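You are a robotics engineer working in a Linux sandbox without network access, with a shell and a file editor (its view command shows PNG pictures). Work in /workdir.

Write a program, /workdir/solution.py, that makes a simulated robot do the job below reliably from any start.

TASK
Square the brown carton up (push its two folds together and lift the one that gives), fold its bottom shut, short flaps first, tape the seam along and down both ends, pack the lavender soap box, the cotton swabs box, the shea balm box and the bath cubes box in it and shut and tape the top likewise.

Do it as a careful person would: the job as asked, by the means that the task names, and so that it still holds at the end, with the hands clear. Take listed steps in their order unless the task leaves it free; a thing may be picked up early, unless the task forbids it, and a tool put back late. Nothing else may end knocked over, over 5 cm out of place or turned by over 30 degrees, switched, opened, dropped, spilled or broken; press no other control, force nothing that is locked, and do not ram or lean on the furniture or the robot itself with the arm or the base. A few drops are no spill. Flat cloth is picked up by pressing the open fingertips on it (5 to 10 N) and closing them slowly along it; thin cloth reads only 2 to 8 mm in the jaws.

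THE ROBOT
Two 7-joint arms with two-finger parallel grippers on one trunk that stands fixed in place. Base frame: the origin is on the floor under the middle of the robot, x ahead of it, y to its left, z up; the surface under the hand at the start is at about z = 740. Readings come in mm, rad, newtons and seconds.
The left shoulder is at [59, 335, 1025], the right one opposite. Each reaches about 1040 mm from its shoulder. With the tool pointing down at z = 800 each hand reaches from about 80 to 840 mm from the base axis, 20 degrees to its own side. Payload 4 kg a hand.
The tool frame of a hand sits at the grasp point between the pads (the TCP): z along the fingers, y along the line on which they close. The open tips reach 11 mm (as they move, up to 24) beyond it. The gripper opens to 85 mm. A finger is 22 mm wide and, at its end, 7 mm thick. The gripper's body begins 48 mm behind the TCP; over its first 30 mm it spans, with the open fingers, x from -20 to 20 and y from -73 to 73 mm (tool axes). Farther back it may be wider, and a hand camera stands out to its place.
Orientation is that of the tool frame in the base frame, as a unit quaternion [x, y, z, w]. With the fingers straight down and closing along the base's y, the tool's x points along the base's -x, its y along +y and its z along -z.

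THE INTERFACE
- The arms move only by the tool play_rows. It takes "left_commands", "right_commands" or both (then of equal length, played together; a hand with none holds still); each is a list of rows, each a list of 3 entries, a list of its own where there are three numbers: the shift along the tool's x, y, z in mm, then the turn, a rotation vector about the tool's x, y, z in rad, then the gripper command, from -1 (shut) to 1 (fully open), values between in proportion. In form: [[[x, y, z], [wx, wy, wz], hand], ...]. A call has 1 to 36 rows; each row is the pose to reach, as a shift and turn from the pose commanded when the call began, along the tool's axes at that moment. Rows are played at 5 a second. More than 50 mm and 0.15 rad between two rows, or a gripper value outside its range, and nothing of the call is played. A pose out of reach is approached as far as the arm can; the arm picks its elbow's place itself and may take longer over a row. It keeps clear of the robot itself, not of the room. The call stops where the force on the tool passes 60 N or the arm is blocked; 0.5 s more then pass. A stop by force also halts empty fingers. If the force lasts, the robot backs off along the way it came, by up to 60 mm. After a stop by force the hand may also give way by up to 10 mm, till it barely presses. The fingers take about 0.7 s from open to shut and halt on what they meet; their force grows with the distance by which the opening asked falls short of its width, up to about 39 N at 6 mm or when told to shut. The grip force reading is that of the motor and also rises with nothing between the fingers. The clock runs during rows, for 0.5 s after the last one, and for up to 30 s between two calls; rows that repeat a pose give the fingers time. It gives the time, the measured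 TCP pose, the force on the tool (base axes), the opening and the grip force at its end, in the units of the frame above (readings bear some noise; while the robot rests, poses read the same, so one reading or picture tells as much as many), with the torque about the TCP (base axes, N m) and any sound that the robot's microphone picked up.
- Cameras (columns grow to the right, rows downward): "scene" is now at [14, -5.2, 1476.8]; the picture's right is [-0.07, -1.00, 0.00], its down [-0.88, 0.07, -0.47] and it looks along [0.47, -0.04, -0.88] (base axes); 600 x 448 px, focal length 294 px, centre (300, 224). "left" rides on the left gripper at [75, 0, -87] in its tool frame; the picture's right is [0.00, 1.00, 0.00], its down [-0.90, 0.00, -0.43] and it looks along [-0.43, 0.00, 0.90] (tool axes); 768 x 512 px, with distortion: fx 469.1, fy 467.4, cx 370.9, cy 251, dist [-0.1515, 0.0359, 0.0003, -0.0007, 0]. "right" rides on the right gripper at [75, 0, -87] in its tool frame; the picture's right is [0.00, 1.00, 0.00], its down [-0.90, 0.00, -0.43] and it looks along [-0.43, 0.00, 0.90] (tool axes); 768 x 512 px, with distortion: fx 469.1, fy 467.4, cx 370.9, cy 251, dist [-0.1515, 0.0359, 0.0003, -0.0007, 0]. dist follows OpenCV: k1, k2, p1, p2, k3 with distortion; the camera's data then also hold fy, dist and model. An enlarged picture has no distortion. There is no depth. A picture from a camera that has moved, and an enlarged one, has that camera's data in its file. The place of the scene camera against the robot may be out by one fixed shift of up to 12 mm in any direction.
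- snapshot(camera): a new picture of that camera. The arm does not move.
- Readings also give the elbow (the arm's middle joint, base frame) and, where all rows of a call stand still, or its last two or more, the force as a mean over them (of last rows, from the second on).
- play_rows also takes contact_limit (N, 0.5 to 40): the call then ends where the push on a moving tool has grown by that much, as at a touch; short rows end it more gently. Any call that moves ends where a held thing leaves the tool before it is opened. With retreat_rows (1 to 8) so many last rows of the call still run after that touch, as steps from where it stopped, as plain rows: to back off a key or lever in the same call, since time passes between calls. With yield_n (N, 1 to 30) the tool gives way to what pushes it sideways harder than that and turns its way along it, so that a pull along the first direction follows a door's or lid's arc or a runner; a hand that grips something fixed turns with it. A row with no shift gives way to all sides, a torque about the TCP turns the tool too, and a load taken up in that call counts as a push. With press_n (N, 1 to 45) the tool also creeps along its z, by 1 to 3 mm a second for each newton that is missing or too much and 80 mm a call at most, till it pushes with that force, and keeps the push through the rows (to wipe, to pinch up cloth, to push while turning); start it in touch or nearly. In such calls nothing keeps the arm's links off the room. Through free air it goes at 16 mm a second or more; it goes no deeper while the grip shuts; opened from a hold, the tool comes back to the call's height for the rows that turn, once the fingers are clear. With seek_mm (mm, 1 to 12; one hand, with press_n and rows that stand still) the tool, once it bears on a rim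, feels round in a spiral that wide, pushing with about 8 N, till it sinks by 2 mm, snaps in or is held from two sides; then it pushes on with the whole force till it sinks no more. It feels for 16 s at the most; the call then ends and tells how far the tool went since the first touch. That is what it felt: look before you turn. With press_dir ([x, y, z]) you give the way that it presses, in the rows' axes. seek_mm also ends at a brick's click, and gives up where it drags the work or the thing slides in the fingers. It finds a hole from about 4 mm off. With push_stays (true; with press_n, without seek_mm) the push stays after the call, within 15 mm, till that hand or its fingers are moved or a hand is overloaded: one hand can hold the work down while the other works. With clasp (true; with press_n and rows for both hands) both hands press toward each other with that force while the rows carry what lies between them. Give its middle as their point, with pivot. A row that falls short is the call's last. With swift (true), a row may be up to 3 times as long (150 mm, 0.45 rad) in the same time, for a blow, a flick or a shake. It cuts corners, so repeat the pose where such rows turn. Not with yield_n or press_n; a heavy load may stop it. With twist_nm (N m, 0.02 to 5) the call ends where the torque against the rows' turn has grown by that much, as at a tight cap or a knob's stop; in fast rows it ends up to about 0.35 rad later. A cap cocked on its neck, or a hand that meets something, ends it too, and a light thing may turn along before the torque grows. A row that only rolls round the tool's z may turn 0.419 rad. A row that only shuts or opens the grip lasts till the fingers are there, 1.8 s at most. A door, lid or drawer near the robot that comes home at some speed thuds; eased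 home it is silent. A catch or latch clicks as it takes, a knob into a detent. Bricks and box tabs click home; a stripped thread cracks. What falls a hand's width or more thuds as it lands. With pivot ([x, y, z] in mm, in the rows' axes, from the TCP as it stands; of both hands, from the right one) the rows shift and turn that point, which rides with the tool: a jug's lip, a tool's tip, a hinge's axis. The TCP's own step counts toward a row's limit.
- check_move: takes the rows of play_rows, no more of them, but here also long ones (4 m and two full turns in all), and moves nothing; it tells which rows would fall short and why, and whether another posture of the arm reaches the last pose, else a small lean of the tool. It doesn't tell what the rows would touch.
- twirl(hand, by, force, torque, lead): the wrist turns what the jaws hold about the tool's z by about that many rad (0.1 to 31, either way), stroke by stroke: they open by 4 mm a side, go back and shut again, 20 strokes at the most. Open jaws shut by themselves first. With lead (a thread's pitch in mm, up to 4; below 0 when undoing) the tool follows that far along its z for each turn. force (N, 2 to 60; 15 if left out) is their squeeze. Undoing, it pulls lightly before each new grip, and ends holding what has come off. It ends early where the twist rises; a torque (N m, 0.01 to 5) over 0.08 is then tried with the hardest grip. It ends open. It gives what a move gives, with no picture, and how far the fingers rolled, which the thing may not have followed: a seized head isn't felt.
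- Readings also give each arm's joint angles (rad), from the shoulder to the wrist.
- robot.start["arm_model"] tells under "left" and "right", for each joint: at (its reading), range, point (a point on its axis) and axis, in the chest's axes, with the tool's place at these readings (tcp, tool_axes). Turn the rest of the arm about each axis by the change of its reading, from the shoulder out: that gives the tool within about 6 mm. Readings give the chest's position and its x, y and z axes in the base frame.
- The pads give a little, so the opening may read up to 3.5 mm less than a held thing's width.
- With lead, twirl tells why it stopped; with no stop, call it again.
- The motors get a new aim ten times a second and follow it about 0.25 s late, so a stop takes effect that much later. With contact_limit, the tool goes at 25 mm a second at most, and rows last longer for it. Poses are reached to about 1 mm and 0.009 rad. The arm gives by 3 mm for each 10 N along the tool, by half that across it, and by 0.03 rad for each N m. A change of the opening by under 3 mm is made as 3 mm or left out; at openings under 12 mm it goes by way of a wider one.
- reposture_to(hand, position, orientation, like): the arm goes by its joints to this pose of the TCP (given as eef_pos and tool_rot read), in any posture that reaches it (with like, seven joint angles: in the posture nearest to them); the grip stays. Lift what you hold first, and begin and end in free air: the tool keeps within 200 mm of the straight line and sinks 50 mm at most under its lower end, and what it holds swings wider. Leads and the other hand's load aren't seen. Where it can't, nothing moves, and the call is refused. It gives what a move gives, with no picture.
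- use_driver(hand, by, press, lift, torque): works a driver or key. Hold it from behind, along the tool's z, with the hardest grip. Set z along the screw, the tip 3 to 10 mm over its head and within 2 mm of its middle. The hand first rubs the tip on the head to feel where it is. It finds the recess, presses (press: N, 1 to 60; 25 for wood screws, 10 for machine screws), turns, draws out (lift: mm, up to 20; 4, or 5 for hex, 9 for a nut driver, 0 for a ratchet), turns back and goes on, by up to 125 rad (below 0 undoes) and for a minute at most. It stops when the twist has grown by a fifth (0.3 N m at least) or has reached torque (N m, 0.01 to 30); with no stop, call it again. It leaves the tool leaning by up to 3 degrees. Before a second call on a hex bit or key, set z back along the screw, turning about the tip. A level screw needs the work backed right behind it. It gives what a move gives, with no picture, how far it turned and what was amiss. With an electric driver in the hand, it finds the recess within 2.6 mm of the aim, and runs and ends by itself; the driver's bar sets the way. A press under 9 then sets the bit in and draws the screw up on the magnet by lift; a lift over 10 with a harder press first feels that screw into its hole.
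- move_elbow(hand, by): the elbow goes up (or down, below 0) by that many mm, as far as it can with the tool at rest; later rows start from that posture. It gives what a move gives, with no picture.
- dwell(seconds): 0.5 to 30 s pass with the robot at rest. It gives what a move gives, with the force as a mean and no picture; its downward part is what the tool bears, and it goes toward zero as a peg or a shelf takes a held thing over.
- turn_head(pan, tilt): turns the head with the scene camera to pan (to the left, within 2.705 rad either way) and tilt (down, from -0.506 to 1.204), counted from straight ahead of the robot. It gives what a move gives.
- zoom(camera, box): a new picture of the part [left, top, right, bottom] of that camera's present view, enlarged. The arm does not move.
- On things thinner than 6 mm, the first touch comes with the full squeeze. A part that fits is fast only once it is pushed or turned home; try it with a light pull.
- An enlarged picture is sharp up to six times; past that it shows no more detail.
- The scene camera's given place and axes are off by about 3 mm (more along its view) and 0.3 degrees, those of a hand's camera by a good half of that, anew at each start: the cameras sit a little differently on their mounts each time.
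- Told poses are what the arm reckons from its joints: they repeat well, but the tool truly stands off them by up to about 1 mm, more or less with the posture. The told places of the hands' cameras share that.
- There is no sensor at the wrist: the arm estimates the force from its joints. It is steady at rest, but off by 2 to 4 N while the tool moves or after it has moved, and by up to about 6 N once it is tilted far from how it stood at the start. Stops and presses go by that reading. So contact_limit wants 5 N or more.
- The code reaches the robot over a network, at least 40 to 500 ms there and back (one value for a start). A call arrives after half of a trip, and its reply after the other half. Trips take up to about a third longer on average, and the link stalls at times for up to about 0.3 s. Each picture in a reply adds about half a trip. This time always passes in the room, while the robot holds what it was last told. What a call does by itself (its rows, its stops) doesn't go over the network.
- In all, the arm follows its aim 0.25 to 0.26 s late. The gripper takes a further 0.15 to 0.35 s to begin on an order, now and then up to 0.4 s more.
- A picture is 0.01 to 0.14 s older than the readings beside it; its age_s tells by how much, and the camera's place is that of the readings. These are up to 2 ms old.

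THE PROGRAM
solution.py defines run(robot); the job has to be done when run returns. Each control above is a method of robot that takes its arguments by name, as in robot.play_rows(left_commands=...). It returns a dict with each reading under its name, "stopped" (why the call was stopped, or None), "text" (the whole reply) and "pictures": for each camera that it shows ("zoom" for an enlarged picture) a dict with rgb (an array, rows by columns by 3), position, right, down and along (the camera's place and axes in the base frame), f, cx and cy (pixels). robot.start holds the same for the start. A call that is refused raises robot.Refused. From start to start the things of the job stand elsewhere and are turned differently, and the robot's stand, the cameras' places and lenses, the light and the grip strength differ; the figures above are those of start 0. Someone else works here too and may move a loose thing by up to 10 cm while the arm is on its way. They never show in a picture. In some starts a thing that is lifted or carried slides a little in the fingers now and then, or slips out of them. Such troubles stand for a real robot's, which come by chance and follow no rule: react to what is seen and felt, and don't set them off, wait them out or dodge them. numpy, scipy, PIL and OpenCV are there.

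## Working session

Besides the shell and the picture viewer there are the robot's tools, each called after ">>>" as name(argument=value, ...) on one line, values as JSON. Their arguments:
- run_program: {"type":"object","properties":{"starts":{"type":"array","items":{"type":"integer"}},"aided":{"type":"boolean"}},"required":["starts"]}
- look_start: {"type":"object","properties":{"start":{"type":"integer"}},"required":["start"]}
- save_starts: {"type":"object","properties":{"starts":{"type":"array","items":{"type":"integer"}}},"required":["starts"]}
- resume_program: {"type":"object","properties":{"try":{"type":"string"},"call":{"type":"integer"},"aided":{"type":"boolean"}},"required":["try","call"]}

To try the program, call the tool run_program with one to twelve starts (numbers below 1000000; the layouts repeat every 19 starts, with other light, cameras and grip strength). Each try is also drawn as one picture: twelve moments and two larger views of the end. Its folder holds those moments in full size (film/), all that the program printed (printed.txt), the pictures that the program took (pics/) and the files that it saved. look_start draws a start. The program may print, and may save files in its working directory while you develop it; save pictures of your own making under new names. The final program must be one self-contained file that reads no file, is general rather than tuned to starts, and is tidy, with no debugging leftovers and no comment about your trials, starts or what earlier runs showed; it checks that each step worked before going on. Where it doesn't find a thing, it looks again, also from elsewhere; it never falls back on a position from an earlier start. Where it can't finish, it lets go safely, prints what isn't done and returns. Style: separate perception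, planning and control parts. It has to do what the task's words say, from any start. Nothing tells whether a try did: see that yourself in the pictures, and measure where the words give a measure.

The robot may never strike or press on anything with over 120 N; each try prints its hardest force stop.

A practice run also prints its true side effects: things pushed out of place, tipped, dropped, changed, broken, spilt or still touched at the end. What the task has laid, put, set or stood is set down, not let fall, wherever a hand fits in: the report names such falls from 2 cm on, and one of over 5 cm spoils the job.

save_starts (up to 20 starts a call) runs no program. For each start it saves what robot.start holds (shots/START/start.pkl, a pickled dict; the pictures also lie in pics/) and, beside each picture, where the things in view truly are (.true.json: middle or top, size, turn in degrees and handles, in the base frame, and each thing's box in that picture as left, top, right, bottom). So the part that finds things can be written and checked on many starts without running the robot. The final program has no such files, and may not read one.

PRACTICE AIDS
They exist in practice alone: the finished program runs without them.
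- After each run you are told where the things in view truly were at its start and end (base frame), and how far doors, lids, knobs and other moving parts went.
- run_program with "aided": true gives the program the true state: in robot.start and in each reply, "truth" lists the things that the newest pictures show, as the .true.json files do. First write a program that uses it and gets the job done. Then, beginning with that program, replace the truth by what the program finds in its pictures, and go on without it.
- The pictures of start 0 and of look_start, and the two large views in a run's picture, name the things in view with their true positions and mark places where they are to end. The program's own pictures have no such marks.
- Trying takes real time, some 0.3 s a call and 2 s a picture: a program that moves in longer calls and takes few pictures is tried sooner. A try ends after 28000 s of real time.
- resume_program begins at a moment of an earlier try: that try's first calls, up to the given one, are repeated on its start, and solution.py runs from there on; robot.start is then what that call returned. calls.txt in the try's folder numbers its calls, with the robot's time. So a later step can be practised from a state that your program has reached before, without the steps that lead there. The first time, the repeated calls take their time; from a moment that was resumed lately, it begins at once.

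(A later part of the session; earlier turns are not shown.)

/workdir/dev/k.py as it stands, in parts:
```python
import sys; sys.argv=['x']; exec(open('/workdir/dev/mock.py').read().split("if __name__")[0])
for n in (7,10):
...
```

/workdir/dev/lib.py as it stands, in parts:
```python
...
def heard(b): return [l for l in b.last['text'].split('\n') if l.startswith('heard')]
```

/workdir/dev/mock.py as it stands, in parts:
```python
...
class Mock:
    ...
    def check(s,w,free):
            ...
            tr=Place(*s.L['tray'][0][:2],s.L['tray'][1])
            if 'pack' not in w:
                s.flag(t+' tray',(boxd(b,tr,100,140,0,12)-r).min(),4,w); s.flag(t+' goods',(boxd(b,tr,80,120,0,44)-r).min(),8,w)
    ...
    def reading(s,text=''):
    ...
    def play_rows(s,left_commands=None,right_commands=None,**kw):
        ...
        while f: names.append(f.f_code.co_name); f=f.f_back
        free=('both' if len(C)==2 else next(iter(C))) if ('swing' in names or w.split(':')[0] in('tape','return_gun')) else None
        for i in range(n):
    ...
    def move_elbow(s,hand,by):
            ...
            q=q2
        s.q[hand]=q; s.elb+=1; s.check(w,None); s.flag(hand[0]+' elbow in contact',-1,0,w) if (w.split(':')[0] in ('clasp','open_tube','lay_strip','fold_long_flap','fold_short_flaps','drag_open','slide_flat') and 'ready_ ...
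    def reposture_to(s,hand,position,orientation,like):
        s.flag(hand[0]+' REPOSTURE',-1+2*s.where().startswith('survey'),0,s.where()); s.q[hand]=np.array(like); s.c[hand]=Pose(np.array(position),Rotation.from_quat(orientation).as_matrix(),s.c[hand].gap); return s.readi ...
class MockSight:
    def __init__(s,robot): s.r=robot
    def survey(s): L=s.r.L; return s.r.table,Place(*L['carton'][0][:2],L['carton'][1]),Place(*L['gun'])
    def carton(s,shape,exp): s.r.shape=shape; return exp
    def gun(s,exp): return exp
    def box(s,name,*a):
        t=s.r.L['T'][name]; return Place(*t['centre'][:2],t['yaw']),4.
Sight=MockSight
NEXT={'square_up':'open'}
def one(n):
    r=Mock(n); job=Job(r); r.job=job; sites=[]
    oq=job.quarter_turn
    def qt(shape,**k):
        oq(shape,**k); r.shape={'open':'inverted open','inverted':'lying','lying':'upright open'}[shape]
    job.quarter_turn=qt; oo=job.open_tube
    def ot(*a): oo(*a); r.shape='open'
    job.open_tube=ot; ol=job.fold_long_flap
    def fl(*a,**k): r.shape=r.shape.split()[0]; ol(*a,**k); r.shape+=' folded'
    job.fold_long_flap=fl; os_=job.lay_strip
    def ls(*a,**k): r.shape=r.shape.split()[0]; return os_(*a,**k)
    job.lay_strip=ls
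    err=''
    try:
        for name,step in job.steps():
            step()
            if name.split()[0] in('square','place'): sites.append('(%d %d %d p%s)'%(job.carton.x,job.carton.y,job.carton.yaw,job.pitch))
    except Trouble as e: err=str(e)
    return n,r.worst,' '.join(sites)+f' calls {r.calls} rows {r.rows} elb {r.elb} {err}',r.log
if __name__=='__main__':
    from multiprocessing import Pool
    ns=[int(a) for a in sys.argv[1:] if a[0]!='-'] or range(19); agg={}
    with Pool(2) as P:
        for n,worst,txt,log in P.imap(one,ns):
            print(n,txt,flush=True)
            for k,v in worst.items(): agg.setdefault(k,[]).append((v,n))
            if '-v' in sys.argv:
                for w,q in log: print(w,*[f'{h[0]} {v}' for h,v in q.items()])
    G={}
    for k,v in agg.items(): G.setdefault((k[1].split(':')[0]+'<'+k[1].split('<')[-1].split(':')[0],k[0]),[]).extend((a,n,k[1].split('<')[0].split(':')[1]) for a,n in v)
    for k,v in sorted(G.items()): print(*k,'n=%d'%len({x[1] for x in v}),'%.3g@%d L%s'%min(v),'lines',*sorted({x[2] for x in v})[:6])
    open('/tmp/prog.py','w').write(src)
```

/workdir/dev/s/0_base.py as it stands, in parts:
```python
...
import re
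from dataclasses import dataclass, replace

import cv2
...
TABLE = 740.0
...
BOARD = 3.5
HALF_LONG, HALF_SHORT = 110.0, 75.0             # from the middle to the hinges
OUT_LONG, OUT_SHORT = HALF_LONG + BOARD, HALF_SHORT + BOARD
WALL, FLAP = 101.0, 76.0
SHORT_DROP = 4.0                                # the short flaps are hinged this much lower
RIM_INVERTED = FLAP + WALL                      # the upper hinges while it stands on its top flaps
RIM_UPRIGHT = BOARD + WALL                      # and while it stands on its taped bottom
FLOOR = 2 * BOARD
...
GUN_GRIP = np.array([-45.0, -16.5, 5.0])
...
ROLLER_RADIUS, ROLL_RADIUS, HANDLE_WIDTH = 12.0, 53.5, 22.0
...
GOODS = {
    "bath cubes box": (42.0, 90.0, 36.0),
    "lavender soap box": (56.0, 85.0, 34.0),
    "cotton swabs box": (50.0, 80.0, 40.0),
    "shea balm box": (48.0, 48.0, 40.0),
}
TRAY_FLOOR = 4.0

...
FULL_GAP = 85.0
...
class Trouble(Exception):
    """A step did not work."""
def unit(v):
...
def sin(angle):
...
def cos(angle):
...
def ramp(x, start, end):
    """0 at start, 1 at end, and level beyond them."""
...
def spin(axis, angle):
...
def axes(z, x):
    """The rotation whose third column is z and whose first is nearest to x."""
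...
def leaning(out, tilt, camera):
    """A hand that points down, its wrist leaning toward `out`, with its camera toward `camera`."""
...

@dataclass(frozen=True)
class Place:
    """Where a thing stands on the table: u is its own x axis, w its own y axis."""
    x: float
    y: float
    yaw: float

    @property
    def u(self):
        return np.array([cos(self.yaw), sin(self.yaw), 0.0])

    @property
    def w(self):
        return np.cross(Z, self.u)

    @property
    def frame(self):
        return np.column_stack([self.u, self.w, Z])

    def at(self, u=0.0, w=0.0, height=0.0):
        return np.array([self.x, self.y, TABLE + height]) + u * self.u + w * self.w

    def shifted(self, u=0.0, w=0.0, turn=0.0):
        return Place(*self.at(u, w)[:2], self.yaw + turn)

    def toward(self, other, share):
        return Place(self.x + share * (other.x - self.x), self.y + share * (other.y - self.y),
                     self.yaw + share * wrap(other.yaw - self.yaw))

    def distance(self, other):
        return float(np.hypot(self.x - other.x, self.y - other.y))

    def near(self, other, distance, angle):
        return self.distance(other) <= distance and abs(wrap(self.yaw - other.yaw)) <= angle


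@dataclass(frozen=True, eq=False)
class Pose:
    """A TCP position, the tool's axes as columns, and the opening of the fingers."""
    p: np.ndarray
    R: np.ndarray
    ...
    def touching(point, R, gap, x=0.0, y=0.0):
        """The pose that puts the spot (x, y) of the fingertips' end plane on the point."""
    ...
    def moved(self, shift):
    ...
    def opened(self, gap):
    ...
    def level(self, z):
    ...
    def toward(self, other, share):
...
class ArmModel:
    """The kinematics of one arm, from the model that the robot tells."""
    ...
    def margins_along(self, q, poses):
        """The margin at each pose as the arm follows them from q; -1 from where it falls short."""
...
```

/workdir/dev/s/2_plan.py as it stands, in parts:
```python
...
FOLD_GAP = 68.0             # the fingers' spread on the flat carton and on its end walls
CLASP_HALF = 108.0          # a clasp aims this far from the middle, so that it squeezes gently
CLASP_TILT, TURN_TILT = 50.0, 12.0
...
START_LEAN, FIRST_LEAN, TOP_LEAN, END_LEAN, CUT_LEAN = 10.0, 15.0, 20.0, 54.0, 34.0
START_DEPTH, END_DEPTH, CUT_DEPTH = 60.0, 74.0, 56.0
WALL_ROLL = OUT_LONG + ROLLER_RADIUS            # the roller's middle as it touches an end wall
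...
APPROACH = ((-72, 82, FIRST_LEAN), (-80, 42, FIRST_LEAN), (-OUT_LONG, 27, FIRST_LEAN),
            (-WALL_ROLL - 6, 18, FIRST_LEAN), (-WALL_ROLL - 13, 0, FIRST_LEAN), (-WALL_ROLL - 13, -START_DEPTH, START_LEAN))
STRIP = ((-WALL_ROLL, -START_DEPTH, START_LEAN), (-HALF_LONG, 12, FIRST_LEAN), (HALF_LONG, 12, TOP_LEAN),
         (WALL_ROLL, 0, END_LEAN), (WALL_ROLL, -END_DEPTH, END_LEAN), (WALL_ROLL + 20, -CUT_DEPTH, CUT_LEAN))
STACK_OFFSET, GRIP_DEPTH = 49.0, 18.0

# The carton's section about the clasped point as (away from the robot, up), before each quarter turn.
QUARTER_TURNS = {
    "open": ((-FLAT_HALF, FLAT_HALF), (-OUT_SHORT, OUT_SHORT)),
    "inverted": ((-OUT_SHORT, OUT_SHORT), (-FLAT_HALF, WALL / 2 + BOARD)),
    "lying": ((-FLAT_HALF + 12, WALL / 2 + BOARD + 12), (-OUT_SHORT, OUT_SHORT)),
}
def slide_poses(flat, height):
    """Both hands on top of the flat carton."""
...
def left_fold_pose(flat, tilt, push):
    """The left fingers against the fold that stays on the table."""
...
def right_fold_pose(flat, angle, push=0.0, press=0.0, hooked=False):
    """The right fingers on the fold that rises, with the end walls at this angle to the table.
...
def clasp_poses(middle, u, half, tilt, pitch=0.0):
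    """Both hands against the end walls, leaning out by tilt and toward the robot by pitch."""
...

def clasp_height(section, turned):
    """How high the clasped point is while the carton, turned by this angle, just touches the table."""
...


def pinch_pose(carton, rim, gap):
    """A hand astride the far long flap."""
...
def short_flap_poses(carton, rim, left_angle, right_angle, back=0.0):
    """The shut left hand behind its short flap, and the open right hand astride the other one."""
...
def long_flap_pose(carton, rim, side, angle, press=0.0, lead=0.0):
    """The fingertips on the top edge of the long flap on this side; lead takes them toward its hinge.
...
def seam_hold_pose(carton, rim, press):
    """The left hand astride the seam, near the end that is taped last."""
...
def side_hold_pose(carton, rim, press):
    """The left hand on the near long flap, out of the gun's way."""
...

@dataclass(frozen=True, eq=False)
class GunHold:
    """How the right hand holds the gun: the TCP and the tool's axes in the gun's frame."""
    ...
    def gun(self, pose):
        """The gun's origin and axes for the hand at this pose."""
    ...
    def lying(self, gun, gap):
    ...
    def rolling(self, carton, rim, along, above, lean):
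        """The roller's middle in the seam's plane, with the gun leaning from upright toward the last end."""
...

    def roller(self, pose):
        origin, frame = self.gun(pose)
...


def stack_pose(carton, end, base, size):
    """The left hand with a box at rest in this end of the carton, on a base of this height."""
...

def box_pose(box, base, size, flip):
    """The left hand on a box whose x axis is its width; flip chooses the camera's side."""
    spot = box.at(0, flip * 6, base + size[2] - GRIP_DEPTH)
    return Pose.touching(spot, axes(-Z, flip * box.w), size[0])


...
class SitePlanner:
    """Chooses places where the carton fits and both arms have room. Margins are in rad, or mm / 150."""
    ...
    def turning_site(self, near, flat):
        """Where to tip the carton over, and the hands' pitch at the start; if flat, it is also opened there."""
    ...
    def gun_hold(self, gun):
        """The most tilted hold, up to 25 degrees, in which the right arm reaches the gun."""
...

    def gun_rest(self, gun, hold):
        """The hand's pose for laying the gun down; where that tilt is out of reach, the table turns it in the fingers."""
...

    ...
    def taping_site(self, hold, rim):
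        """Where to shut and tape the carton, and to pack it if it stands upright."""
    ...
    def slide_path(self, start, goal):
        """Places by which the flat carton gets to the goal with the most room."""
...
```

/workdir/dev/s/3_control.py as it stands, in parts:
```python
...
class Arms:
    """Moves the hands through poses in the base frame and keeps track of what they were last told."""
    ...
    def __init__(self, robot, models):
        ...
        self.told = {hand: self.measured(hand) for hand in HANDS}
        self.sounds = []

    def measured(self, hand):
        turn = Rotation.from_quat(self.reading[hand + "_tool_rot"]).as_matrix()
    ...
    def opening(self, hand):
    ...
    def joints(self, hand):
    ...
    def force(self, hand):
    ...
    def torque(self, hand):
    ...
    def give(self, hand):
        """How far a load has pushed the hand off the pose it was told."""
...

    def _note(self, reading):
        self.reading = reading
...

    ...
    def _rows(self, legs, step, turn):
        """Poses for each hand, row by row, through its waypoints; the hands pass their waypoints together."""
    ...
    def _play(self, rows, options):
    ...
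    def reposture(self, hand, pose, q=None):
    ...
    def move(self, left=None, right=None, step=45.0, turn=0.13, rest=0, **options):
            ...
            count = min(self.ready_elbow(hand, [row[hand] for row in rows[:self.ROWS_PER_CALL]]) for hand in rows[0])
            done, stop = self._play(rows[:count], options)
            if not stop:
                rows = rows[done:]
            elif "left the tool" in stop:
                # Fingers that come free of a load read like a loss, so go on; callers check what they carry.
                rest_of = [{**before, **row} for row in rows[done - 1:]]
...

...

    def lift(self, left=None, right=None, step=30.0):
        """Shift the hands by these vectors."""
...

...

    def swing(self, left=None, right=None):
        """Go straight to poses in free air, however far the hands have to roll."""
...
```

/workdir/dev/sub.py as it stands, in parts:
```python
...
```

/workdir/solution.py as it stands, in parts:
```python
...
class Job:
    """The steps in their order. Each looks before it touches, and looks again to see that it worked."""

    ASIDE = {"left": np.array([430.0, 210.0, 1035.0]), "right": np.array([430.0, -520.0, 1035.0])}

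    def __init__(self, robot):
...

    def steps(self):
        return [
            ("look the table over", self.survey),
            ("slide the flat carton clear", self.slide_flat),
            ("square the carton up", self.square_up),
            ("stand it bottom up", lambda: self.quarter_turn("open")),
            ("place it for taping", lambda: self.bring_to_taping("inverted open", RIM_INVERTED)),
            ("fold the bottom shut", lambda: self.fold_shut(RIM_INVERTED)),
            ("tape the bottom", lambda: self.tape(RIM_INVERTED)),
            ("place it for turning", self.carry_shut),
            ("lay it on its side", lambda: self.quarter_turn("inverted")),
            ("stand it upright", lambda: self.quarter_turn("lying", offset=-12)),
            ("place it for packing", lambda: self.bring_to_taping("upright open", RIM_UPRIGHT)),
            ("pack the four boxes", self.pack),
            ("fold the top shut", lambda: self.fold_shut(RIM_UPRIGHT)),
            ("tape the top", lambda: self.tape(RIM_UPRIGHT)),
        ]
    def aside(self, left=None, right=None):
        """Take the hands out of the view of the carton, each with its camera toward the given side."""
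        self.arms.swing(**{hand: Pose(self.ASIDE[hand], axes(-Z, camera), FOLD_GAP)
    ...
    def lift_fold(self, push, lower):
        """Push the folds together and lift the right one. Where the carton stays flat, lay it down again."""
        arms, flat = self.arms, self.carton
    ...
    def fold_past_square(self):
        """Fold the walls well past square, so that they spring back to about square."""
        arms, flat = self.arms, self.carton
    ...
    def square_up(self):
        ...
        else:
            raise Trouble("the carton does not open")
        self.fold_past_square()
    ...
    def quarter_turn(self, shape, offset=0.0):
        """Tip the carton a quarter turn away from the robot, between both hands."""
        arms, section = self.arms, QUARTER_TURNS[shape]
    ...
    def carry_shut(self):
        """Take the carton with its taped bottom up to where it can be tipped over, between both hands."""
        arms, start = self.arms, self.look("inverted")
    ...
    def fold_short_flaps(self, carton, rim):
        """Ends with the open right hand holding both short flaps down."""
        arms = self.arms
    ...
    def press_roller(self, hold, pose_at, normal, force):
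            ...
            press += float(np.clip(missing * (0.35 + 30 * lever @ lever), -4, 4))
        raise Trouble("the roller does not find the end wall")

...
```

```bash
cd /workdir && cp -r dev/s dev/s_old && cat > dev/s/4_job.py <<'EOF'


# ======================================================================================
# The job
# ======================================================================================

class Job:
    """The steps in their order. Each looks before it touches, and looks again to see that it worked.

    A step that raises Trouble can be begun anew once the hands have let go.
    """

    ASIDE = {"left": np.array([430.0, 210.0, 1035.0]), "right": np.array([430.0, -520.0, 1035.0])}
    ATTEMPTS = 5

    def __init__(self, robot):
        models = {hand: ArmModel(robot.start, hand) for hand in HANDS}
        self.arms = Arms(robot, models)
        self.sight = Sight(robot, self.arms)
        self.planner = SitePlanner(models, self.sight.table)
        self.carton = self.shape = self.site = self.pitch = None
        self.gun = self.gun_home = self.hold = self.box_home = None
        self.stacks = {-1: 0.0, 1: 0.0}
        self.attempt = 0

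    def steps(self):
        return [
            ("look the table over", self.survey),
            ("square the carton up", self.square_up),
            ("stand it bottom up", lambda: self.quarter_turn(TUBE, INVERTED)),
            ("place it for taping", self.bring_to_taping),
            ("fold the bottom shut", self.fold_shut),
            ("tape the bottom", self.tape),
            ("put the tape gun back", self.put_gun_back),
            ("place the carton for turning", self.carry_shut),
            ("lay it on its side", lambda: self.quarter_turn(INVERTED.shut(), LYING)),
            ("stand it upright", lambda: self.quarter_turn(LYING, UPRIGHT)),
            ("place it for packing", self.bring_to_taping),
            *[(f"pack the {name}", partial(self.pack, name)) for name in GOODS],
            ("fold the top shut", self.fold_shut),
            ("tape the top", self.tape),
            ("put the tape gun back", self.put_gun_back),
        ]

    def do(self, step):
        for self.attempt in range(self.ATTEMPTS):
            try:
                return step()
            except Trouble as trouble:
                last = trouble
                self.let_go()
        raise last

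    def let_go(self):
        """Put down what the hands hold and take them aside, as far as each part of that works."""
        for part in (self.withdraw_gun, partial(self.withdraw, "left"), partial(self.withdraw, "right"),
                     self.return_box, self.return_gun, partial(self.aside, left=-Y, right=X)):
            with suppress(Trouble):
                part()

    def withdraw(self, hand):
        arms = self.arms
        if hand not in arms.held:
            if 2 < arms.opening(hand) - arms.told[hand].gap:
                arms.grip(hand, min(FULL_GAP, arms.opening(hand) + 12))
            pose = arms.measured(hand).opened(arms.told[hand].gap)
            back = pose.moved(-30 * pose.R[:, 2])
            arms.move(**{hand: [back, back.level(max(back.p[2], self.ASIDE[hand][2]))]}, step=15)

    def aside(self, left=None, right=None):
        """Take the hands out of the view of the carton, each with its camera toward the given side."""
        goals = {hand: Pose(self.ASIDE[hand], axes(-Z, camera), FOLD_GAP)
                 for hand, camera in zip(HANDS, (left, right)) if camera is not None and hand not in self.arms.held}
        if goals:
            self.arms.swing(**goals)
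        for hand in goals:
            self.arms.unwind(hand)

    def look(self, *shapes):
        """Find the carton, which has one of these shapes or else the one it had."""
        self.carton, self.shape = self.sight.carton(self.carton, shapes or [self.shape])
        return self.carton

    def confirm(self):
        if self.sight.carton_moved(self.carton, self.shape):
            raise Trouble("the carton was moved")

    def survey(self):
        arms = self.arms
        arms.move(**{hand: [arms.told[hand].level(max(1045, arms.told[hand].p[2])),
                            replace(arms.told[hand], p=self.ASIDE[hand])] for hand in HANDS})
        for hand in HANDS:
            arms.reposture(hand, Pose(self.ASIDE[hand], axes(-Z, X), FULL_GAP))
        self.carton, self.gun = self.sight.survey(self.attempt)
        self.shape = FLAT

    # ---- squaring up

    def slide_flat(self):
        """Draw the flat carton to where there is room to open it and tip it over."""
        arms = self.arms
        arms.swing(*slide_poses(self.carton, 190))
        flat = self.carton = self.sight.align(self.carton, FLAT, HANDS)
        self.sight.map_table(flat, FLAT)
        self.site, self.pitch = self.planner.turning_site(flat, flat=True)
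        path = [slide_poses(place, 4) for place in [flat] + self.planner.slide_path(flat, self.site)]
        arms.prepare(*zip(*path))
        arms.move(*slide_poses(flat, 45))
        self.confirm()
        arms.move(*path[0], step=8, rest=2)
        arms.move(*zip(*path), step=10, turn=0.05, rest=2)
        arms.move(*[[pose, pose.moved(90 * Z)] for pose in slide_poses(self.site, 30)], step=20)
        self.carton = self.site
        if not self.look(FLAT).near(self.site, 20, 6):
            raise Trouble("the flat carton did not come along")

    def lift_fold(self, push, lower):
        """Push the folds together and lift the right one. Where the carton stays flat, lay it down again."""
        arms, flat, first = self.arms, self.carton, self.shape.wall

        def poses(angle, push):
            return (left_fold_pose(flat, 7 + 15 * ramp(angle, 50, 75) + 8 * ramp(angle, 85, 92), push),
                    right_fold_pose(flat, angle, push, lower * ramp(angle, 30, 10)))

        def follow(*angles):
            angles = [angle for angle in angles if angle >= first] or [first]
            arms.move(*zip(*[poses(angle, push * ramp(angle, 42, 12)) for angle in angles]), step=4, turn=0.06, rest=2)

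        start = poses(first, -10)
        arms.swing(*[pose.moved((110 + 150 * sin(first)) * Z) for pose in start])
        arms.prepare([start[0], left_fold_pose(flat, 30, 0), left_fold_pose(flat, 10, -120).moved(170 * Z)],
                     [right_fold_pose(flat, angle) for angle in (first, 45, 70, 96, 120, 144) if angle >= first])
        arms.move(*[[pose.moved(60 * Z), pose.moved(20 * Z)] for pose in start])
        arms.move(*start, step=8)
        follow(2, 2, *range(3, 13))
        follow(*range(15, 46, 3))
        if (arms.give("right") - arms.give("left")) @ flat.u > 17:
            follow(*range(42, 2, -4), 2)
            arms.move(*start, step=4)
            raise Trouble("the carton does not open")
        follow(*range(50, 90, 5), 88, 92, 96)

    def fold_past_square(self):
        """Fold the walls well past square, so that they spring back to about square."""
        arms, flat = self.arms, self.carton
        arms.move(right=right_fold_pose(flat, 97, press=11), step=2, rest=2)
        left = arms.told["left"]
        arms.move(left=[left.moved(10 * Z - 12 * flat.u), left.moved(70 * Z - 50 * flat.u),
                        left_fold_pose(flat, 10, -120).moved(170 * Z)])
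        arms.move(right=[right_fold_pose(flat, angle, press=11 - 5 * ramp(angle, 105, 120))
                         for angle in np.linspace(97, 144, 12)], step=8, rest=2)
        arms.move(right=[right_fold_pose(flat, angle, press=6 - 10 * ramp(angle, 110, 90), hooked=True)
                         for angle in np.linspace(144, 85, 24)], step=8, rest=2)
        right = arms.told["right"]
        arms.move(right=[right.moved(30 * flat.u + 15 * Z), right.moved(100 * flat.u + 70 * Z)], step=15)

    def square_up(self):
        if self.attempt:
            self.look(FLAT, *HALF_OPEN, TUBE)
        if self.shape == FLAT and not (self.site and self.carton.near(self.site, 20, 6)):
            self.slide_flat()
        self.lift_fold(*((19, 0), (23, 2), (23, -2))[self.attempt % 3])
        self.fold_past_square()
        self.aside(left=-Y, right=Y)
        self.look(TUBE, *HALF_OPEN, FLAT)
        if self.shape.wall < 72:
            raise Trouble("the carton does not stay square")

    # ---- moving and turning the carton

    def clasp(self, poses, path):
        """Close both hands on the end walls and follow the path; poses(half) has them that far from the middle."""
        arms = self.arms
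        arms.move(*poses(OUT_LONG + 22), step=30)
        arms.move(*poses(OUT_LONG + 4), step=10)
        arms.move(*poses(CLASP_HALF), step=3, rest=2)
        if (arms.give("right") - arms.give("left")) @ self.carton.u < 2:
            raise Trouble("the carton is not between the hands")
        arms.move(*zip(*path), step=10, turn=0.06, rest=2)

    def quarter_turn(self, before, after):
        """Tip the carton a quarter turn away from the robot, between both hands."""
        arms, section = self.arms, QUARTER_TURNS[before.stand]
        if self.attempt:
            self.look(before, after)
            if self.shape.stand == after.stand:
                return

        def poses(place, turned, half, lift=0.0):
            middle = place.at(0, 0, clasp_height(section, turned) + lift)
            return clasp_poses(middle, place.u, half, CLASP_TILT, self.pitch - turned)

        start = clasp_middle(self.carton, self.shape)
        arms.swing(*poses(start, 0, OUT_LONG + 45, 90))
        path = [poses(start.toward(self.site, turned / 90), turned, CLASP_HALF, 10) for turned in range(0, 91, 6)]
        arms.prepare(*zip(*path))
        self.confirm()
        self.clasp(lambda half: poses(start, 0, half), path)
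        arms.move(*poses(self.site, 90, CLASP_HALF, 1), step=3, rest=2)
        arms.move(*poses(self.site, 90, OUT_LONG + 8, 1), step=4)
        arms.move(*zip(poses(self.site, 90, OUT_LONG + 25, 8), poses(self.site, 60, OUT_LONG + 70, 110)))
        self.carton = self.site
        if after != LYING:
            self.aside(left=X, right=Y)
        self.look(after, before)
        if self.shape.stand != after.stand:
            raise Trouble("the carton did not tip over")

    def carry_shut(self):
        """Take the carton with its taped bottom up to where it can be tipped over, between both hands."""
        arms, start = self.arms, self.look()
        self.sight.map_table(start, self.shape)
        self.site, self.pitch = self.planner.turning_site(start, flat=False)

        def poses(place, half, lift=0.0):
            return clasp_poses(place.at(0, 0, RIM_INVERTED - 28 + lift), place.u, half, TURN_TILT)

        arms.swing(*poses(start, OUT_LONG + 25, 90))
        self.confirm()
        self.clasp(lambda half: poses(start, half),
                   [poses(start.toward(self.site, share), CLASP_HALF, 7) for share in np.linspace(0, 1, 13)])
        arms.move(*poses(self.site, CLASP_HALF, 0), step=3, rest=2)
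        arms.move(*poses(self.site, OUT_LONG + 8), step=4)
        arms.move(*poses(self.site, OUT_LONG + 60, 40))
        self.carton = self.site
        if not self.look().near(self.site, 25, 8):
            raise Trouble("the carton did not come along")

    def bring_to_taping(self):
        """Take the open carton by its far long flap to where it is shut and taped."""
        arms, rim = self.arms, self.shape.rim
        start = self.look() if self.attempt else self.carton
        self.sight.map_table(start, self.shape)
        goal = self.planner.taping_site(self.planner.gun_hold(self.gun), rim)
        above = pinch_pose(start, rim, 40).moved(70 * Z)
        arms.swing(right=above.level(max(above.p[2], self.ASIDE["right"][2])))
        arms.move(right=above)
        self.confirm()
        arms.move(right=pinch_pose(start, rim, 40), step=15)
        arms.take("right", 0, BOARD)
        arms.move(right=[pinch_pose(start.toward(goal, share), rim + 1, 0) for share in np.linspace(0, 1, 16)],
                  step=12, turn=0.08, rest=2)
        arms.release("right", 40)
        arms.lift(right=70 * Z)
        self.carton = goal
        arms.move(right=arms.told["right"].level(self.ASIDE["right"][2]))
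        arms.swing(left=self.planner.viewing_pose(goal, rim), right=Pose(self.ASIDE["right"], axes(-Z, goal.w), FOLD_GAP))
        self.carton = self.sight.align(goal, self.shape, ["left"])
        self.aside(left=X)
        if not self.carton.near(goal, 20, 6):
            raise Trouble("the carton did not come along")

    # ---- the flaps

    def fold_short_flaps(self):
        """Ends with the open right hand holding both short flaps down."""
        arms, carton, rim = self.arms, self.carton, self.shape.rim
        start = short_flap_poses(carton, rim, 0, 0, back=18)
        arms.swing(*[pose.moved(lift * Z) for pose, lift in zip(start, (50, 60))])
        self.confirm()
        arms.move(*start, step=20)
        path = [short_flap_poses(carton, rim, min(95, angle + 15 * ramp(angle, 25, 55)), angle)
                for angle in range(0, 96, 5)]
        arms.move(*zip(*path), step=7, rest=2)
        above = start[0].moved(40 * Z).opened(FULL_GAP / 2)
        arms.move(left=[arms.told["left"].moved(12 * Z - 25 * carton.u), above, above.moved(-110 * carton.w)], step=25)

    def fold_long_flap(self, hand, first, lead):
        arms, carton, rim, side = self.arms, self.carton, self.shape.rim, -1 if hand == "left" else 1
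        above = long_flap_pose(carton, rim, side, first, press=-15)
        path = [long_flap_pose(carton, rim, side, angle, 4 * ramp(angle, 80, 50), lead * ramp(angle, 55, 85))
                for angle in np.linspace(first, 91, 16)]
        arms.swing(**{hand: above.moved(20 * Z + 30 * side * carton.w)})
        arms.prepare(**{hand: path})
        arms.move(**{hand: above}, step=20)
        arms.move(**{hand: path[0]}, step=4, rest=2)
        arms.move(**{hand: path}, step=6, rest=2)

    def fold_shut(self):
        arms, shapes = self.arms, self.shape.folding_stages()
        carton, rim = self.look(*(shapes if self.attempt else shapes[:1])), self.shape.rim
        near, far = self.shape.flaps[:2]
        if max(near, far) < 20:
            self.fold_short_flaps()
        self.fold_long_flap("left", near, lead=20)
        arms.lift(right=110 * Z * (max(near, far) < 20), step=20)
        self.fold_long_flap("right", far, lead=10)
        arms.move(*[[long_flap_pose(carton, rim, side, angle, lead=20 * ramp(angle, 30, 80))
                     for angle in np.linspace(90, 25, 12)] for side in (-1, 1)], step=8)
        arms.lift(left=50 * Z - 40 * carton.w, right=50 * Z + 40 * carton.w)
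        self.aside(left=-Y, right=X)
        self.look(*shapes[::-1])
        if min(self.shape.flaps[:2]) < 25:
            raise Trouble("the long flaps are not folded in")

    # ---- the tape gun

    def take_gun(self):
        arms = self.arms
        self.gun = self.sight.find_gun(self.gun, self.carton, self.shape)
        for height in (150, 150, 60, 60, 60):
            aimed = self.gun
            arms.swing(right=self.planner.gun_hold(aimed).lying(aimed, 50).moved(height * Z))
            self.gun = self.sight.lying_gun(aimed)
            if height < 100 and self.gun.near(aimed, 10, 5):
                break
        self.gun_home = self.gun_home or self.gun
        self.hold = self.planner.gun_hold(self.gun)
        grasp = self.hold.lying(self.gun, 50)
        arms.move(right=grasp.moved(45 * Z))
        if arms.move(right=grasp, step=5, contact_limit=10):
            raise Trouble("something is in the way of the tape gun's handle")
        arms.take("right", 0, HANDLE_WIDTH)
        arms.lift(right=200 * Z, step=20)
        self.check_hold()

    def check_hold(self):
        """See how the gun sits in the fingers by now."""
        self.hold = self.sight.held_gun(self.hold)
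        if not self.hold.secure():
            raise Trouble("the tape gun has slid too far in the fingers")

    def withdraw_gun(self):
        """Raise the gun from the carton before the other hand lets the flaps go."""
        if "right" in self.arms.held and self.hold:
            arms, carton, pose = self.arms, self.carton, self.arms.told["right"]
            along, across, height = carton.frame.T @ (self.hold.roller(pose) - carton.at(0, 0, self.shape.rim))
            if abs(across) < OUT_SHORT and abs(along) < WALL_ROLL + 40 and height < 80:
                pose = pose.moved(18 * np.sign(along) * (height < 5) * carton.u)
                arms.move(right=[pose, pose.moved((80 - height) * Z)], step=12)

    def return_gun(self):
        if "right" in self.arms.held and self.hold:
            arms = self.arms
            with suppress(Trouble):
                self.hold = self.sight.held_gun(self.hold)
            rest = self.planner.gun_rest(self.gun_home, self.hold)
            arms.carry("right", rest.moved(190 * Z))
            self.gun = self.gun_home
            arms.move(right=rest.moved(45 * Z), step=30)
            arms.move(right=rest, step=5, rest=2)
            arms.release("right", 50)
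            arms.lift(right=150 * Z)
        self.hold = None

    def put_gun_back(self):
        if self.attempt and not self.sight.find_gun(self.gun, self.carton, self.shape).near(self.gun_home, 25, 12):
            self.take_gun()
        self.return_gun()
        self.aside(right=Y)
        self.gun = self.sight.find_gun(self.gun, self.carton, self.shape)
        if not self.gun.near(self.gun_home, 25, 12):
            raise Trouble("the tape gun is not back in its place")
        self.gun_home = None

    # ---- the tape

    def roller(self, along, above, lean):
        return self.hold.rolling(self.carton, self.shape.rim, along, above, lean)

    def press_roller(self, end, above, lean, force):
        """Press the roller on this end wall with the force. Returns where along the seam the hand then aims."""
        arms, along, normal = self.arms, end * (WALL_ROLL - 6), end * self.carton.u
        free = arms.torque("right")
        for _ in range(4):
            arms.move(right=self.roller(along, above, lean), step=4, rest=3)
            lever = np.cross(self.hold.roller(arms.told["right"]) - arms.told["right"].p, normal) / 1000
            missing = force - (arms.torque("right") - free) @ lever / (lever @ lever)
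            if abs(missing) < 1.2:
                break
            along -= end * float(np.clip(missing * (0.6 + 30 * lever @ lever), -4, 4))
        if missing > force / 2:
            raise Trouble("the roller does not find the end wall")
        return along

    def start_strip(self):
        """With the left hand holding both flaps shut, run the tape up the first end wall and onto the seam."""
        arms, carton, rim = self.arms, self.carton, self.shape.rim
        hover = self.roller(*APPROACH[0])
        arms.swing(left=seam_hold_pose(carton, rim, -65).moved(-110 * carton.w))
        arms.carry("right", hover)
        arms.prepare(left=[seam_hold_pose(carton, rim, press) for press in (-65, 15)] + [side_hold_pose(carton, rim, 15)],
                     right=[self.roller(*where) for where in APPROACH + STRIP])
        self.confirm()
        self.check_hold()
        arms.move(left=[seam_hold_pose(carton, rim, press) for press in (-65, -45)], step=30)
        arms.move(left=seam_hold_pose(carton, rim, 15), step=6, rest=2)
        arms.move(right=[self.roller(*where) for where in APPROACH], step=25, turn=0.1, rest=3)
        self.check_hold()
        arms.move(right=self.roller(*APPROACH[-1]), step=10, rest=3)
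        arms.sounds.clear()
        along = self.press_roller(-1, -START_DEPTH, START_LEAN, 5.0)
        arms.move(right=[self.roller(along, 0, START_LEAN), self.roller(along + 3, 6, START_LEAN),
                         self.roller(-HALF_LONG, 7, FIRST_LEAN), self.roller(-78, 6, FIRST_LEAN)], step=5, rest=2)
        if not arms.heard("rip"):
            raise Trouble("the tape does not stick")

    def finish_strip(self):
        """With the left hand out of the way, run the tape along the seam and down the last end wall, and cut it."""
        arms, carton, rim = self.arms, self.carton, self.shape.rim
        arms.move(left=seam_hold_pose(carton, rim, -10), step=8)
        arms.move(left=seam_hold_pose(carton, rim, -40).moved(-30 * carton.w))
        arms.swing(left=side_hold_pose(carton, rim, -30))
        arms.move(left=side_hold_pose(carton, rim, 15), step=6, rest=2)
        arms.move(right=self.roller(HALF_LONG - 4, 6, TOP_LEAN), step=8)
        arms.move(right=[self.roller(OUT_LONG + 4, 6, TOP_LEAN), self.roller(WALL_ROLL + 5, 2, TOP_LEAN + 4)], step=4)
        arms.move(right=self.roller(WALL_ROLL + 5, -6, END_LEAN), turn=0.08, rest=3)
        along = self.press_roller(1, -6, END_LEAN, 6.0)
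        arms.move(right=[self.roller(along, -depth, END_LEAN) for depth in (END_DEPTH, END_DEPTH, CUT_DEPTH)], step=6)
        arms.sounds.clear()
        for lean in np.arange(46, CUT_LEAN - 1, -4):
            if not arms.heard("snap"):
                arms.move(right=self.roller(along, -CUT_DEPTH, lean), step=6, rest=2)
        arms.move(right=self.roller(WALL_ROLL + 22, 10 - CUT_DEPTH, 42), step=6)
        arms.move(right=self.roller(WALL_ROLL + 22, 50, 42), step=20)
        arms.move(left=side_hold_pose(carton, rim, -12), step=8)
        arms.lift(left=70 * Z - 30 * carton.w)

    def check_tape(self):
        """Look at the seam and the near end wall with the head, and at the far end wall with the left hand."""
        arms, rim = self.arms, self.shape.rim
        self.aside(left=-Y)
        self.look(self.shape.shut(), self.shape.folded())
        if min(self.shape.flaps[:2]) < 80:
            raise Trouble("the flaps are not taped shut")
        arms.swing(left=self.planner.end_viewing_pose(self.carton, rim))
        missing = self.sight.untaped(self.carton, rim)
        self.aside(left=-Y)
        if missing:
            raise Trouble(f"there is too little tape on {missing}")

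    def tape(self):
        self.take_gun()
        self.look(self.shape.folded(), self.shape.shut())
        self.start_strip()
        self.finish_strip()
        self.return_gun()
        self.aside(right=Y)
        self.check_tape()

    # ---- the goods

    def take_box(self, box):
        arms = self.arms
        flip = max((-1, 1), key=lambda side: side * box.place.w @ (X - Y))
        for height in (150, 60, 60, 60):
            aimed = box
            arms.swing(left=box_pose(box, flip).moved(height * Z))
            box = self.sight.box(aimed)
            if height < 100 and box.place.near(aimed.place, 8, 6):
                break
        grasp = box_pose(box, flip)
        arms.move(left=grasp.moved(30 * Z))
        if arms.move(left=grasp, step=5, contact_limit=7):
            raise Trouble(f"something is in the way of the {box.name}")
        arms.take("left", box.size[0] - 3, box.size[0])
        self.box_home = arms.told["left"]
        return box

    def set_down(self, rest, slack):
        """Lower the box till it bears, and open the fingers. It has to bear within slack of its rest."""
        arms = self.arms
        for _ in range(2):
            arms.move(left=rest.moved(-2 * Z), step=5, rest=1, contact_limit=6)
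            if arms.measured("left").p[2] < rest.p[2] + slack:
                arms.release("left", rest.gap + 12)
                self.box_home = None
                return
        raise Trouble("the box does not get down to its place")

    def return_box(self):
        if "left" in self.arms.held:
            arms, home = self.arms, self.box_home
            arms.move(left=arms.told["left"].level(CARRY_HEIGHT), step=15)
            arms.swing(left=home.level(CARRY_HEIGHT))
            arms.move(left=home.moved(30 * Z), step=25)
            self.set_down(home, 30)
            arms.lift(left=150 * Z)

    def pack(self, name):
        arms = self.arms
        self.look(UPRIGHT)
        box = self.sight.find_box(name, self.carton)
        if not box.within(self.carton):
            box = self.take_box(box)
            end = min(self.stacks, key=self.stacks.get)
            rest = stack_pose(self.carton, end, self.stacks[end], box.size).opened(arms.told["left"].gap)
            arms.move(left=arms.told["left"].level(CARRY_HEIGHT), step=30)
            self.confirm()
            arms.swing(left=rest.level(CARRY_HEIGHT))
            self.set_down(rest, 14)
            arms.move(left=arms.told["left"].level(CARRY_HEIGHT), step=20)
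            box = self.sight.box(Box(name, self.carton.shifted(end * STACK_OFFSET, turn=90), box.size, FLOOR + self.stacks[end]))
            self.aside(left=X)
        if not box.within(self.carton):
            raise Trouble(f"the {name} is not in the carton")
        end = 1 if (box.place.at() - self.carton.at()) @ self.carton.u > 0 else -1
        self.stacks[end] = max(self.stacks[end], box.base + box.size[2] - FLOOR)


def run(robot):
    job = Job(robot)
    steps = job.steps()
    for number, (_, step) in enumerate(steps):
        try:
            job.do(step)
        except Trouble as trouble:
            print(f"Stopped: {trouble}. Not done: {', '.join(name for name, _ in steps[number:])}.")
            return
    print("The carton is packed, shut and taped.")
EOF
cat > /tmp/e.py <<'EOF'
exec(open('dev/sub.py').read())
sub('s/0_base.py',
('from dataclasses import dataclass, replace\n','from contextlib import suppress\nfrom dataclasses import dataclass, replace\nfrom functools import partial\n'),
('''    "bath cubes box": (42.0, 90.0, 36.0),
''',''),
('''    "shea balm box": (48.0, 48.0, 40.0),
''','''    "shea balm box": (48.0, 48.0, 40.0),
    "bath cubes box": (42.0, 90.0, 36.0),
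'''),
('''@dataclass(frozen=True, eq=False)
class Pose:''','''@dataclass(frozen=True)
class Shape:
    """How the carton is folded. Its Place is under its middle, or as a tube under the middle of its lowest wall."""
    stand: str                          # "tube", "inverted", "lying" or "upright"
    wall: float = 90.0                  # the angle between the end walls and the long walls
    flaps: tuple = (0.0, 0.0, 0.0)      # how far the near long, the far long and the short flaps on top are folded in

    @property
    def rim(self):
        return RIM_INVERTED if self.stand == "inverted" else RIM_UPRIGHT

    def folded(self):
        return replace(self, flaps=(45.0, 45.0, 87.0))

    def shut(self):
        return replace(self, flaps=(90.0, 90.0, 90.0))

    def folding_stages(self):
        return [replace(self, flaps=flaps) for flaps in ((0, 0, 0), (0, 0, 45), (45, 0, 87), (45, 45, 87))]


FLAT, TUBE = Shape("tube", 2.0), Shape("tube", 86.0)
HALF_OPEN = [Shape("tube", angle) for angle in (16.0, 32.0, 50.0, 68.0)]
INVERTED, LYING, UPRIGHT = Shape("inverted"), Shape("lying"), Shape("upright")


@dataclass(frozen=True)
class Box:
    """One of the goods as it stands: size is along its u, along its w and upward; base is its height over the table."""
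    name: str
    place: Place
    size: tuple
    base: float

    def within(self, carton):
        u, w, _ = np.abs(carton.frame.T @ (self.place.at() - carton.at()))
        return u < HALF_LONG and w < HALF_SHORT and self.base + self.size[2] < RIM_UPRIGHT - SHORT_DROP


@dataclass(frozen=True, eq=False)
class Pose:'''))
sub('s/2_plan.py',
('''    "open": ((''','''    "tube": (('''),
('STACK_OFFSET, GRIP_DEPTH = 49.0, 18.0','STACK_OFFSET, GRIP_DEPTH = 49.0, 18.0\nCARRY_HEIGHT = TABLE + RIM_UPRIGHT + FLAP + 65      # of the TCP with a box in the hand'),
('''def clasp_height(''','''def clasp_middle(carton, shape):
    """The place under the point about which the carton is tipped."""
    return carton.shifted(HALF_SHORT * cos(shape.wall) * (shape.stand == "tube"), -12.0 * (shape.stand == "lying"))


def clasp_height('''),
('''    def roller(self, pose):''','''    def secure(self):
        """Whether the handle is still well between the pads, at a tilt that the arm can work with."""
        along, _, up = self.p - GUN_GRIP
        return -25 < along < 14 and up < 12 and -0.2 < self.R[0, 2] < sin(48)

    def roller(self, pose):'''),
('''def box_pose(box, base, size, flip):
    """The left hand on a box whose x axis is its width; flip chooses the camera's side."""
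    spot = box.at(0, flip * 6, base + size[2] - GRIP_DEPTH)
    return Pose.touching(spot, axes(-Z, flip * box.w), size[0])''','''def box_pose(box, flip):
    """The open left hand astride a box; flip chooses the camera's side."""
    spot = box.place.at(0, flip * 6, box.base + box.size[2] - GRIP_DEPTH)
    return Pose.touching(spot, axes(-Z, flip * box.place.w), box.size[0]).opened(min(FULL_GAP, box.size[0] + 22))'''),
('''    def gun_rest(''','''    def viewing_pose(self, carton, rim):
        """The left hand with its camera looking down on the open carton from its left."""
        return Pose(carton.at(0, 0, rim + FLAP + 80) + 150 * Y, leaning(Y, 15, Y) @ spin(Z, 0), FULL_GAP)

    def end_viewing_pose(self, carton, rim):
        """The left hand with its camera on the end wall that the head can't see."""
        return Pose(carton.at(-OUT_LONG - 15, -35, rim + 95), leaning(-carton.u, 10, -carton.u), FULL_GAP)

    def gun_rest('''))
sub('s/3_control.py',
('''        self.sounds = []

''','''        self.held = {}      # the width of what each hand holds
        self.sounds = []

'''),
('''    def _note(self, reading):''','''    def heard(self, sound):
        return any(sound in line for line in self.sounds)

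    def _check_loads(self):
        for hand, width in list(self.held.items()):
            squeezed = self.opening(hand) > self.told[hand].gap + 0.8 and self.reading[hand + "_gripper_force"] > 3
            if not squeezed or abs(self.opening(hand) - width) > 5:
                del self.held[hand]
                raise Trouble(f"the {hand} hand has lost its hold")

    def _note(self, reading):'''),
('''            done, stop = self._play(rows[:count], options)
''','''            done, stop = self._play(rows[:count], options)
            self._check_loads()
'''),
('''so go on; callers check what they carry.''','''so go on.'''),
('''    def lift(self''','''    def take(self, hand, gap, width):
        self.grip(hand, gap)
        self.held[hand] = width
        self._check_loads()

    def release(self, hand, gap):
        del self.held[hand]
        self.grip(hand, gap)

    def lift(self'''),
('''    def swing(self''','''    def carry(self, hand, goal):
        """Go to a pose in free air with a long load, by the way that leaves the joints the most room."""
        start, model = self.told[hand], self.models[hand]
        best = (-np.inf, None)
        for share, turned, inward in itertools.product((0.25, 0.5), (0.25, 0.5, 0.75), (0, 60, 120)):
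            via = start.toward(goal, turned)
            p = start.p + share * (goal.p - start.p)
            via = replace(via, p=p + inward * unit((model.shoulder - p) * [1, 1, 0])).level(max(start.p[2], goal.p[2]) - 30)
            rows = [row[hand] for row in self._rows({hand: [via, goal]}, 80, 0.25)]
            merit = min(model.margins_along(self.joints(hand), rows).min(), 0.25) - inward / 3000
            best = max(best, (merit, via), key=lambda option: option[0])
        self.move(**{hand: [best[1], goal]}, step=30, turn=0.1)

    def swing(self'''))

s=open('dev/mock.py').read()
a=s.index('class MockSight'); b=s.index("if __name__")
s=s[:a]+'''class MockSight:
    def __init__(s,robot,arms): s.r=robot; s.table=robot.table
    def survey(s,a): L=s.r.L; return Place(*L['carton'][0][:2],L['carton'][1]),Place(*L['gun'])
    def carton(s,exp,shapes):
        sh=shapes[0]; s.r.shape={'tube':'flat' if sh.wall<10 else 'open','lying':'lying'}.get(sh.stand) or sh.stand+{0:' open',45:' folded',90:''}[sh.flaps[0]]
        if s.r.taped==sh.stand: s.r.shape=sh.stand
        return exp,sh
    def align(s,p,*a): return p
    def map_table(s,*a): pass
    def carton_moved(s,*a): return False
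    def find_gun(s,exp,*a): return exp
    lying_gun=find_gun
    def held_gun(s,h): return h
    def untaped(s,*a): return None
    def find_box(s,name,*a):
        t=s.r.L['T'][name]; return Box(name,Place(*t['centre'][:2],t['yaw']),GOODS[name],4.)
    def box(s,b): return b
Sight=MockSight
def one(n):
    r=Mock(n); job=Job(r); r.job=job; sites=[]; r.taped=None
    def wrapm(name,before=None,after=None):
        o=getattr(job,name)
        def f(*a,**k):
            if before: before()
            x=o(*a,**k)
            if after: after()
            return x
        setattr(job,name,f)
    def st(v): r.shape=v
    wrapm('fold_past_square',after=lambda: st('open'))
    wrapm('fold_long_flap',lambda: st(job.shape.stand),lambda: st(job.shape.stand+' folded'))
    wrapm('finish_strip',lambda: (st(job.shape.stand),setattr(r,'taped',job.shape.stand)))
    wrapm('clasp',after=lambda: st({'tube':'inverted open','inverted':'inverted','lying':'upright open'}[job.shape.stand]))
    job.arms._check_loads=lambda: None; job.arms.heard=lambda s: s=='rip'; job.arms.give=lambda h: (job.carton.u*2 if h=='right' else -job.carton.u*2)
    job.press_roller=lambda end,above,lean,f: (job.arms.move(right=job.roller(end*(WALL_ROLL-8),above,lean)),end*(WALL_ROLL-8))[1]
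    err=''
    try:
        for name,step in job.steps():
            step()
            if name.split()[0] in('square','place'): sites.append('(%d %d %d p%s)'%(job.carton.x,job.carton.y,job.carton.yaw,job.pitch))
    except Trouble as e: err=str(e)
    return n,r.worst,' '.join(sites)+f' calls {r.calls} rows {r.rows} elb {r.elb} {err}',r.log
'''+s[b:]
s=s.replace("w.split(':')[0] in('tape','return_gun')","'carry' in names").replace("('clasp','open_tube','lay_strip',","('clasp','lift_fold','fold_past_square','start_strip','finish_strip','bring_to_taping',").replace("if 'pack' not in w:","if 'pack' not in w and 'box' not in w:").replace("__name__ not in('<lambda>',)","__name__ not in('<lambda>',)")
open('dev/mock.py','w').write(s)
EOF
python3 /tmp/e.py; export OMP_NUM_THREADS=1 OPENBLAS_NUM_THREADS=1; time python3 dev/mock.py 2>&1 | tail -60
```

```text
0 (500 -150 -90 p40) (470 -120 -140 p40) (470 -210 -96 p40) (480 -110 -140 p40) calls 235 rows 2352 elb 8 
1 (490 -140 -90 p40) (450 -120 -140 p40) (480 -180 -90 p40) (440 -140 -135 p40) calls 235 rows 2427 elb 11 
2 (450 -200 -96 p40) (450 -90 -140 p40) (480 -160 -96 p40) (440 -120 -135 p40) calls 235 rows 2386 elb 11 
3 (490 -140 -90 p40) (460 -90 -145 p40) (500 -120 -90 p40) (460 -140 -140 p40) calls 235 rows 2381 elb 8 
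4 (370 -200 -96 p20) (390 -160 -130 p20) (380 -230 -96 p30) (390 -160 -125 p30) calls 235 rows 2435 elb 18 
5 (490 -170 -90 p40) (470 -100 -140 p40) (480 -180 -90 p40) (480 -100 -140 p40) calls 235 rows 2411 elb 6 
6 (470 -180 -90 p40) (450 -80 -140 p40) (490 -140 -90 p40) (460 -130 -140 p40) calls 235 rows 2390 elb 10 
7 (420 -120 -90 p20) (400 -90 -130 p20) (420 -150 -90 p20) (340 -150 -115 p20) calls 237 rows 2434 elb 20 
8 (400 -280 -96 p40) (460 -170 -140 p40) (450 -260 -96 p40) (450 -190 -140 p40) calls 235 rows 2384 elb 15 
9 (480 -170 -90 p40) (440 -160 -140 p40) (440 -210 -96 p40) (460 -160 -140 p40) calls 235 rows 2361 elb 8 
10 (460 -110 -90 p30) (450 -90 -140 p30) (460 -120 -90 p30) (420 -120 -130 p30) calls 235 rows 2426 elb 13 
11 (450 -200 -96 p40) (430 -180 -140 p40) (430 -230 -96 p40) (430 -190 -135 p40) calls 235 rows 2415 elb 14 
12 (340 -200 -96 p20) (410 -180 -135 p20) (400 -260 -96 p40) (400 -200 -130 p40) calls 238 rows 2407 elb 14 
13 (480 -170 -90 p40) (440 -140 -140 p40) (440 -220 -96 p40) (460 -150 -140 p40) calls 235 rows 2354 elb 8 
14 (500 -100 -90 p40) (450 -90 -140 p40) (490 -110 -90 p40) (460 -140 -140 p40) calls 235 rows 2388 elb 9 
15 (480 -180 -90 p40) (450 -90 -140 p40) (460 -200 -90 p40) (460 -130 -140 p40) calls 235 rows 2392 elb 8 
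16 (520 -70 -96 p40) (450 -90 -140 p40) (490 -130 -90 p40) (460 -140 -140 p40) calls 235 rows 2396 elb 7 
17 (480 -240 -96 p40) (420 -180 -125 p40) (460 -280 -102 p40) (430 -200 -125 p40) calls 237 rows 2461 elb 9 
18 (500 -70 -90 p40) (460 -60 -145 p40) (490 -110 -90 p40) (430 -120 -135 p40) calls 235 rows 2424 elb 9 
aside<check_tape l column n=1 8.54@7 L987 lines 987
aside<check_tape r j6 n=1 0.0558@17 L987 lines 987
aside<fold_shut l column n=1 -7.14@7 L987 lines 987
aside<put_gun_back r j6 n=1 0.0558@17 L987 lines 987
aside<square_up l j6 n=3 0.0586@7 L987 lines 987
aside<square_up r j6 n=3 0.0529@10 L987 lines 987
aside<tape l column n=1 -8.79@7 L987 lines 987
aside<tape r j6 n=1 0.0558@17 L987 lines 987
check_tape<tape r j6 n=1 0.0558@17 L1338 lines 1338
clasp<carry_shut r elbow in contact n=2 -1@8 L1086 lines 1086
clasp<quarter_turn l elbow in contact n=1 -1@7 L1091 lines 1091
finish_strip<tape arms fore-butt n=1 5.19@7 L1313 lines 1313
finish_strip<tape l chest n=1 8.27@7 L1316 lines 1316 1317 1318 1319 1320 1321
finish_strip<tape l column n=1 -8.79@7 L1329 lines 1329
finish_strip<tape l elbow in contact n=1 -1@7 L1329 lines 1329
finish_strip<tape r j6 n=2 0.0444@7 L1327 lines 1319 1327 1328 1329
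fold_past_square<square_up l elbow in contact n=1 -1@12 L1060 lines 1060
fold_past_square<square_up l goods n=9 6.65@16 L1058 lines 1058
fold_short_flaps<fold_shut arms tip-link n=19 7.34@17 L1176 lines 1176
fold_shut<fold_shut l column n=1 -7.15@7 L1202 lines 1202
lift_fold<square_up l elbow in contact n=2 -1@7 L1053 lines 1053
lift_fold<square_up l goods n=9 6.65@16 L1053 lines 1053
lift_fold<square_up l j7 n=2 0.049@12 L1053 lines 1047 1048 1053
return_gun<tape l column n=1 -8.79@7 L1250 lines 1250 1252 1253 1254 1255
return_gun<tape r j4 n=1 0.0771@10 L1253 lines 1253 1254 1255
return_gun<tape r own n=1 -16.9@7 L1250 lines 1250
slide_flat<square_up r j4 n=1 0.0555@2 L1022 lines 1022 1023
start_strip<tape arms fore-butt n=1 -17.9@7 L1299 lines 1298 1299 1300 1305
start_strip<tape r elbow in contact n=4 -1@8 L1293 lines 1293
start_strip<tape r j6 n=1 0.0412@17 L1293 lines 1293 1294 1298 1299 1300 1305
survey<survey l j1 n=1 0.0728@7 L1002 lines 1002
survey<survey l j7 n=1 0@3 L1002 lines 1002
take_box<pack l carton upright open n=1 4.28@17 L1360 lines 1360
take_gun<tape r j4 n=1 0.0782@10 L1223 lines 1223 1225
real	2m21.953s
user	4m1.948s
sys	0m0.405s
```

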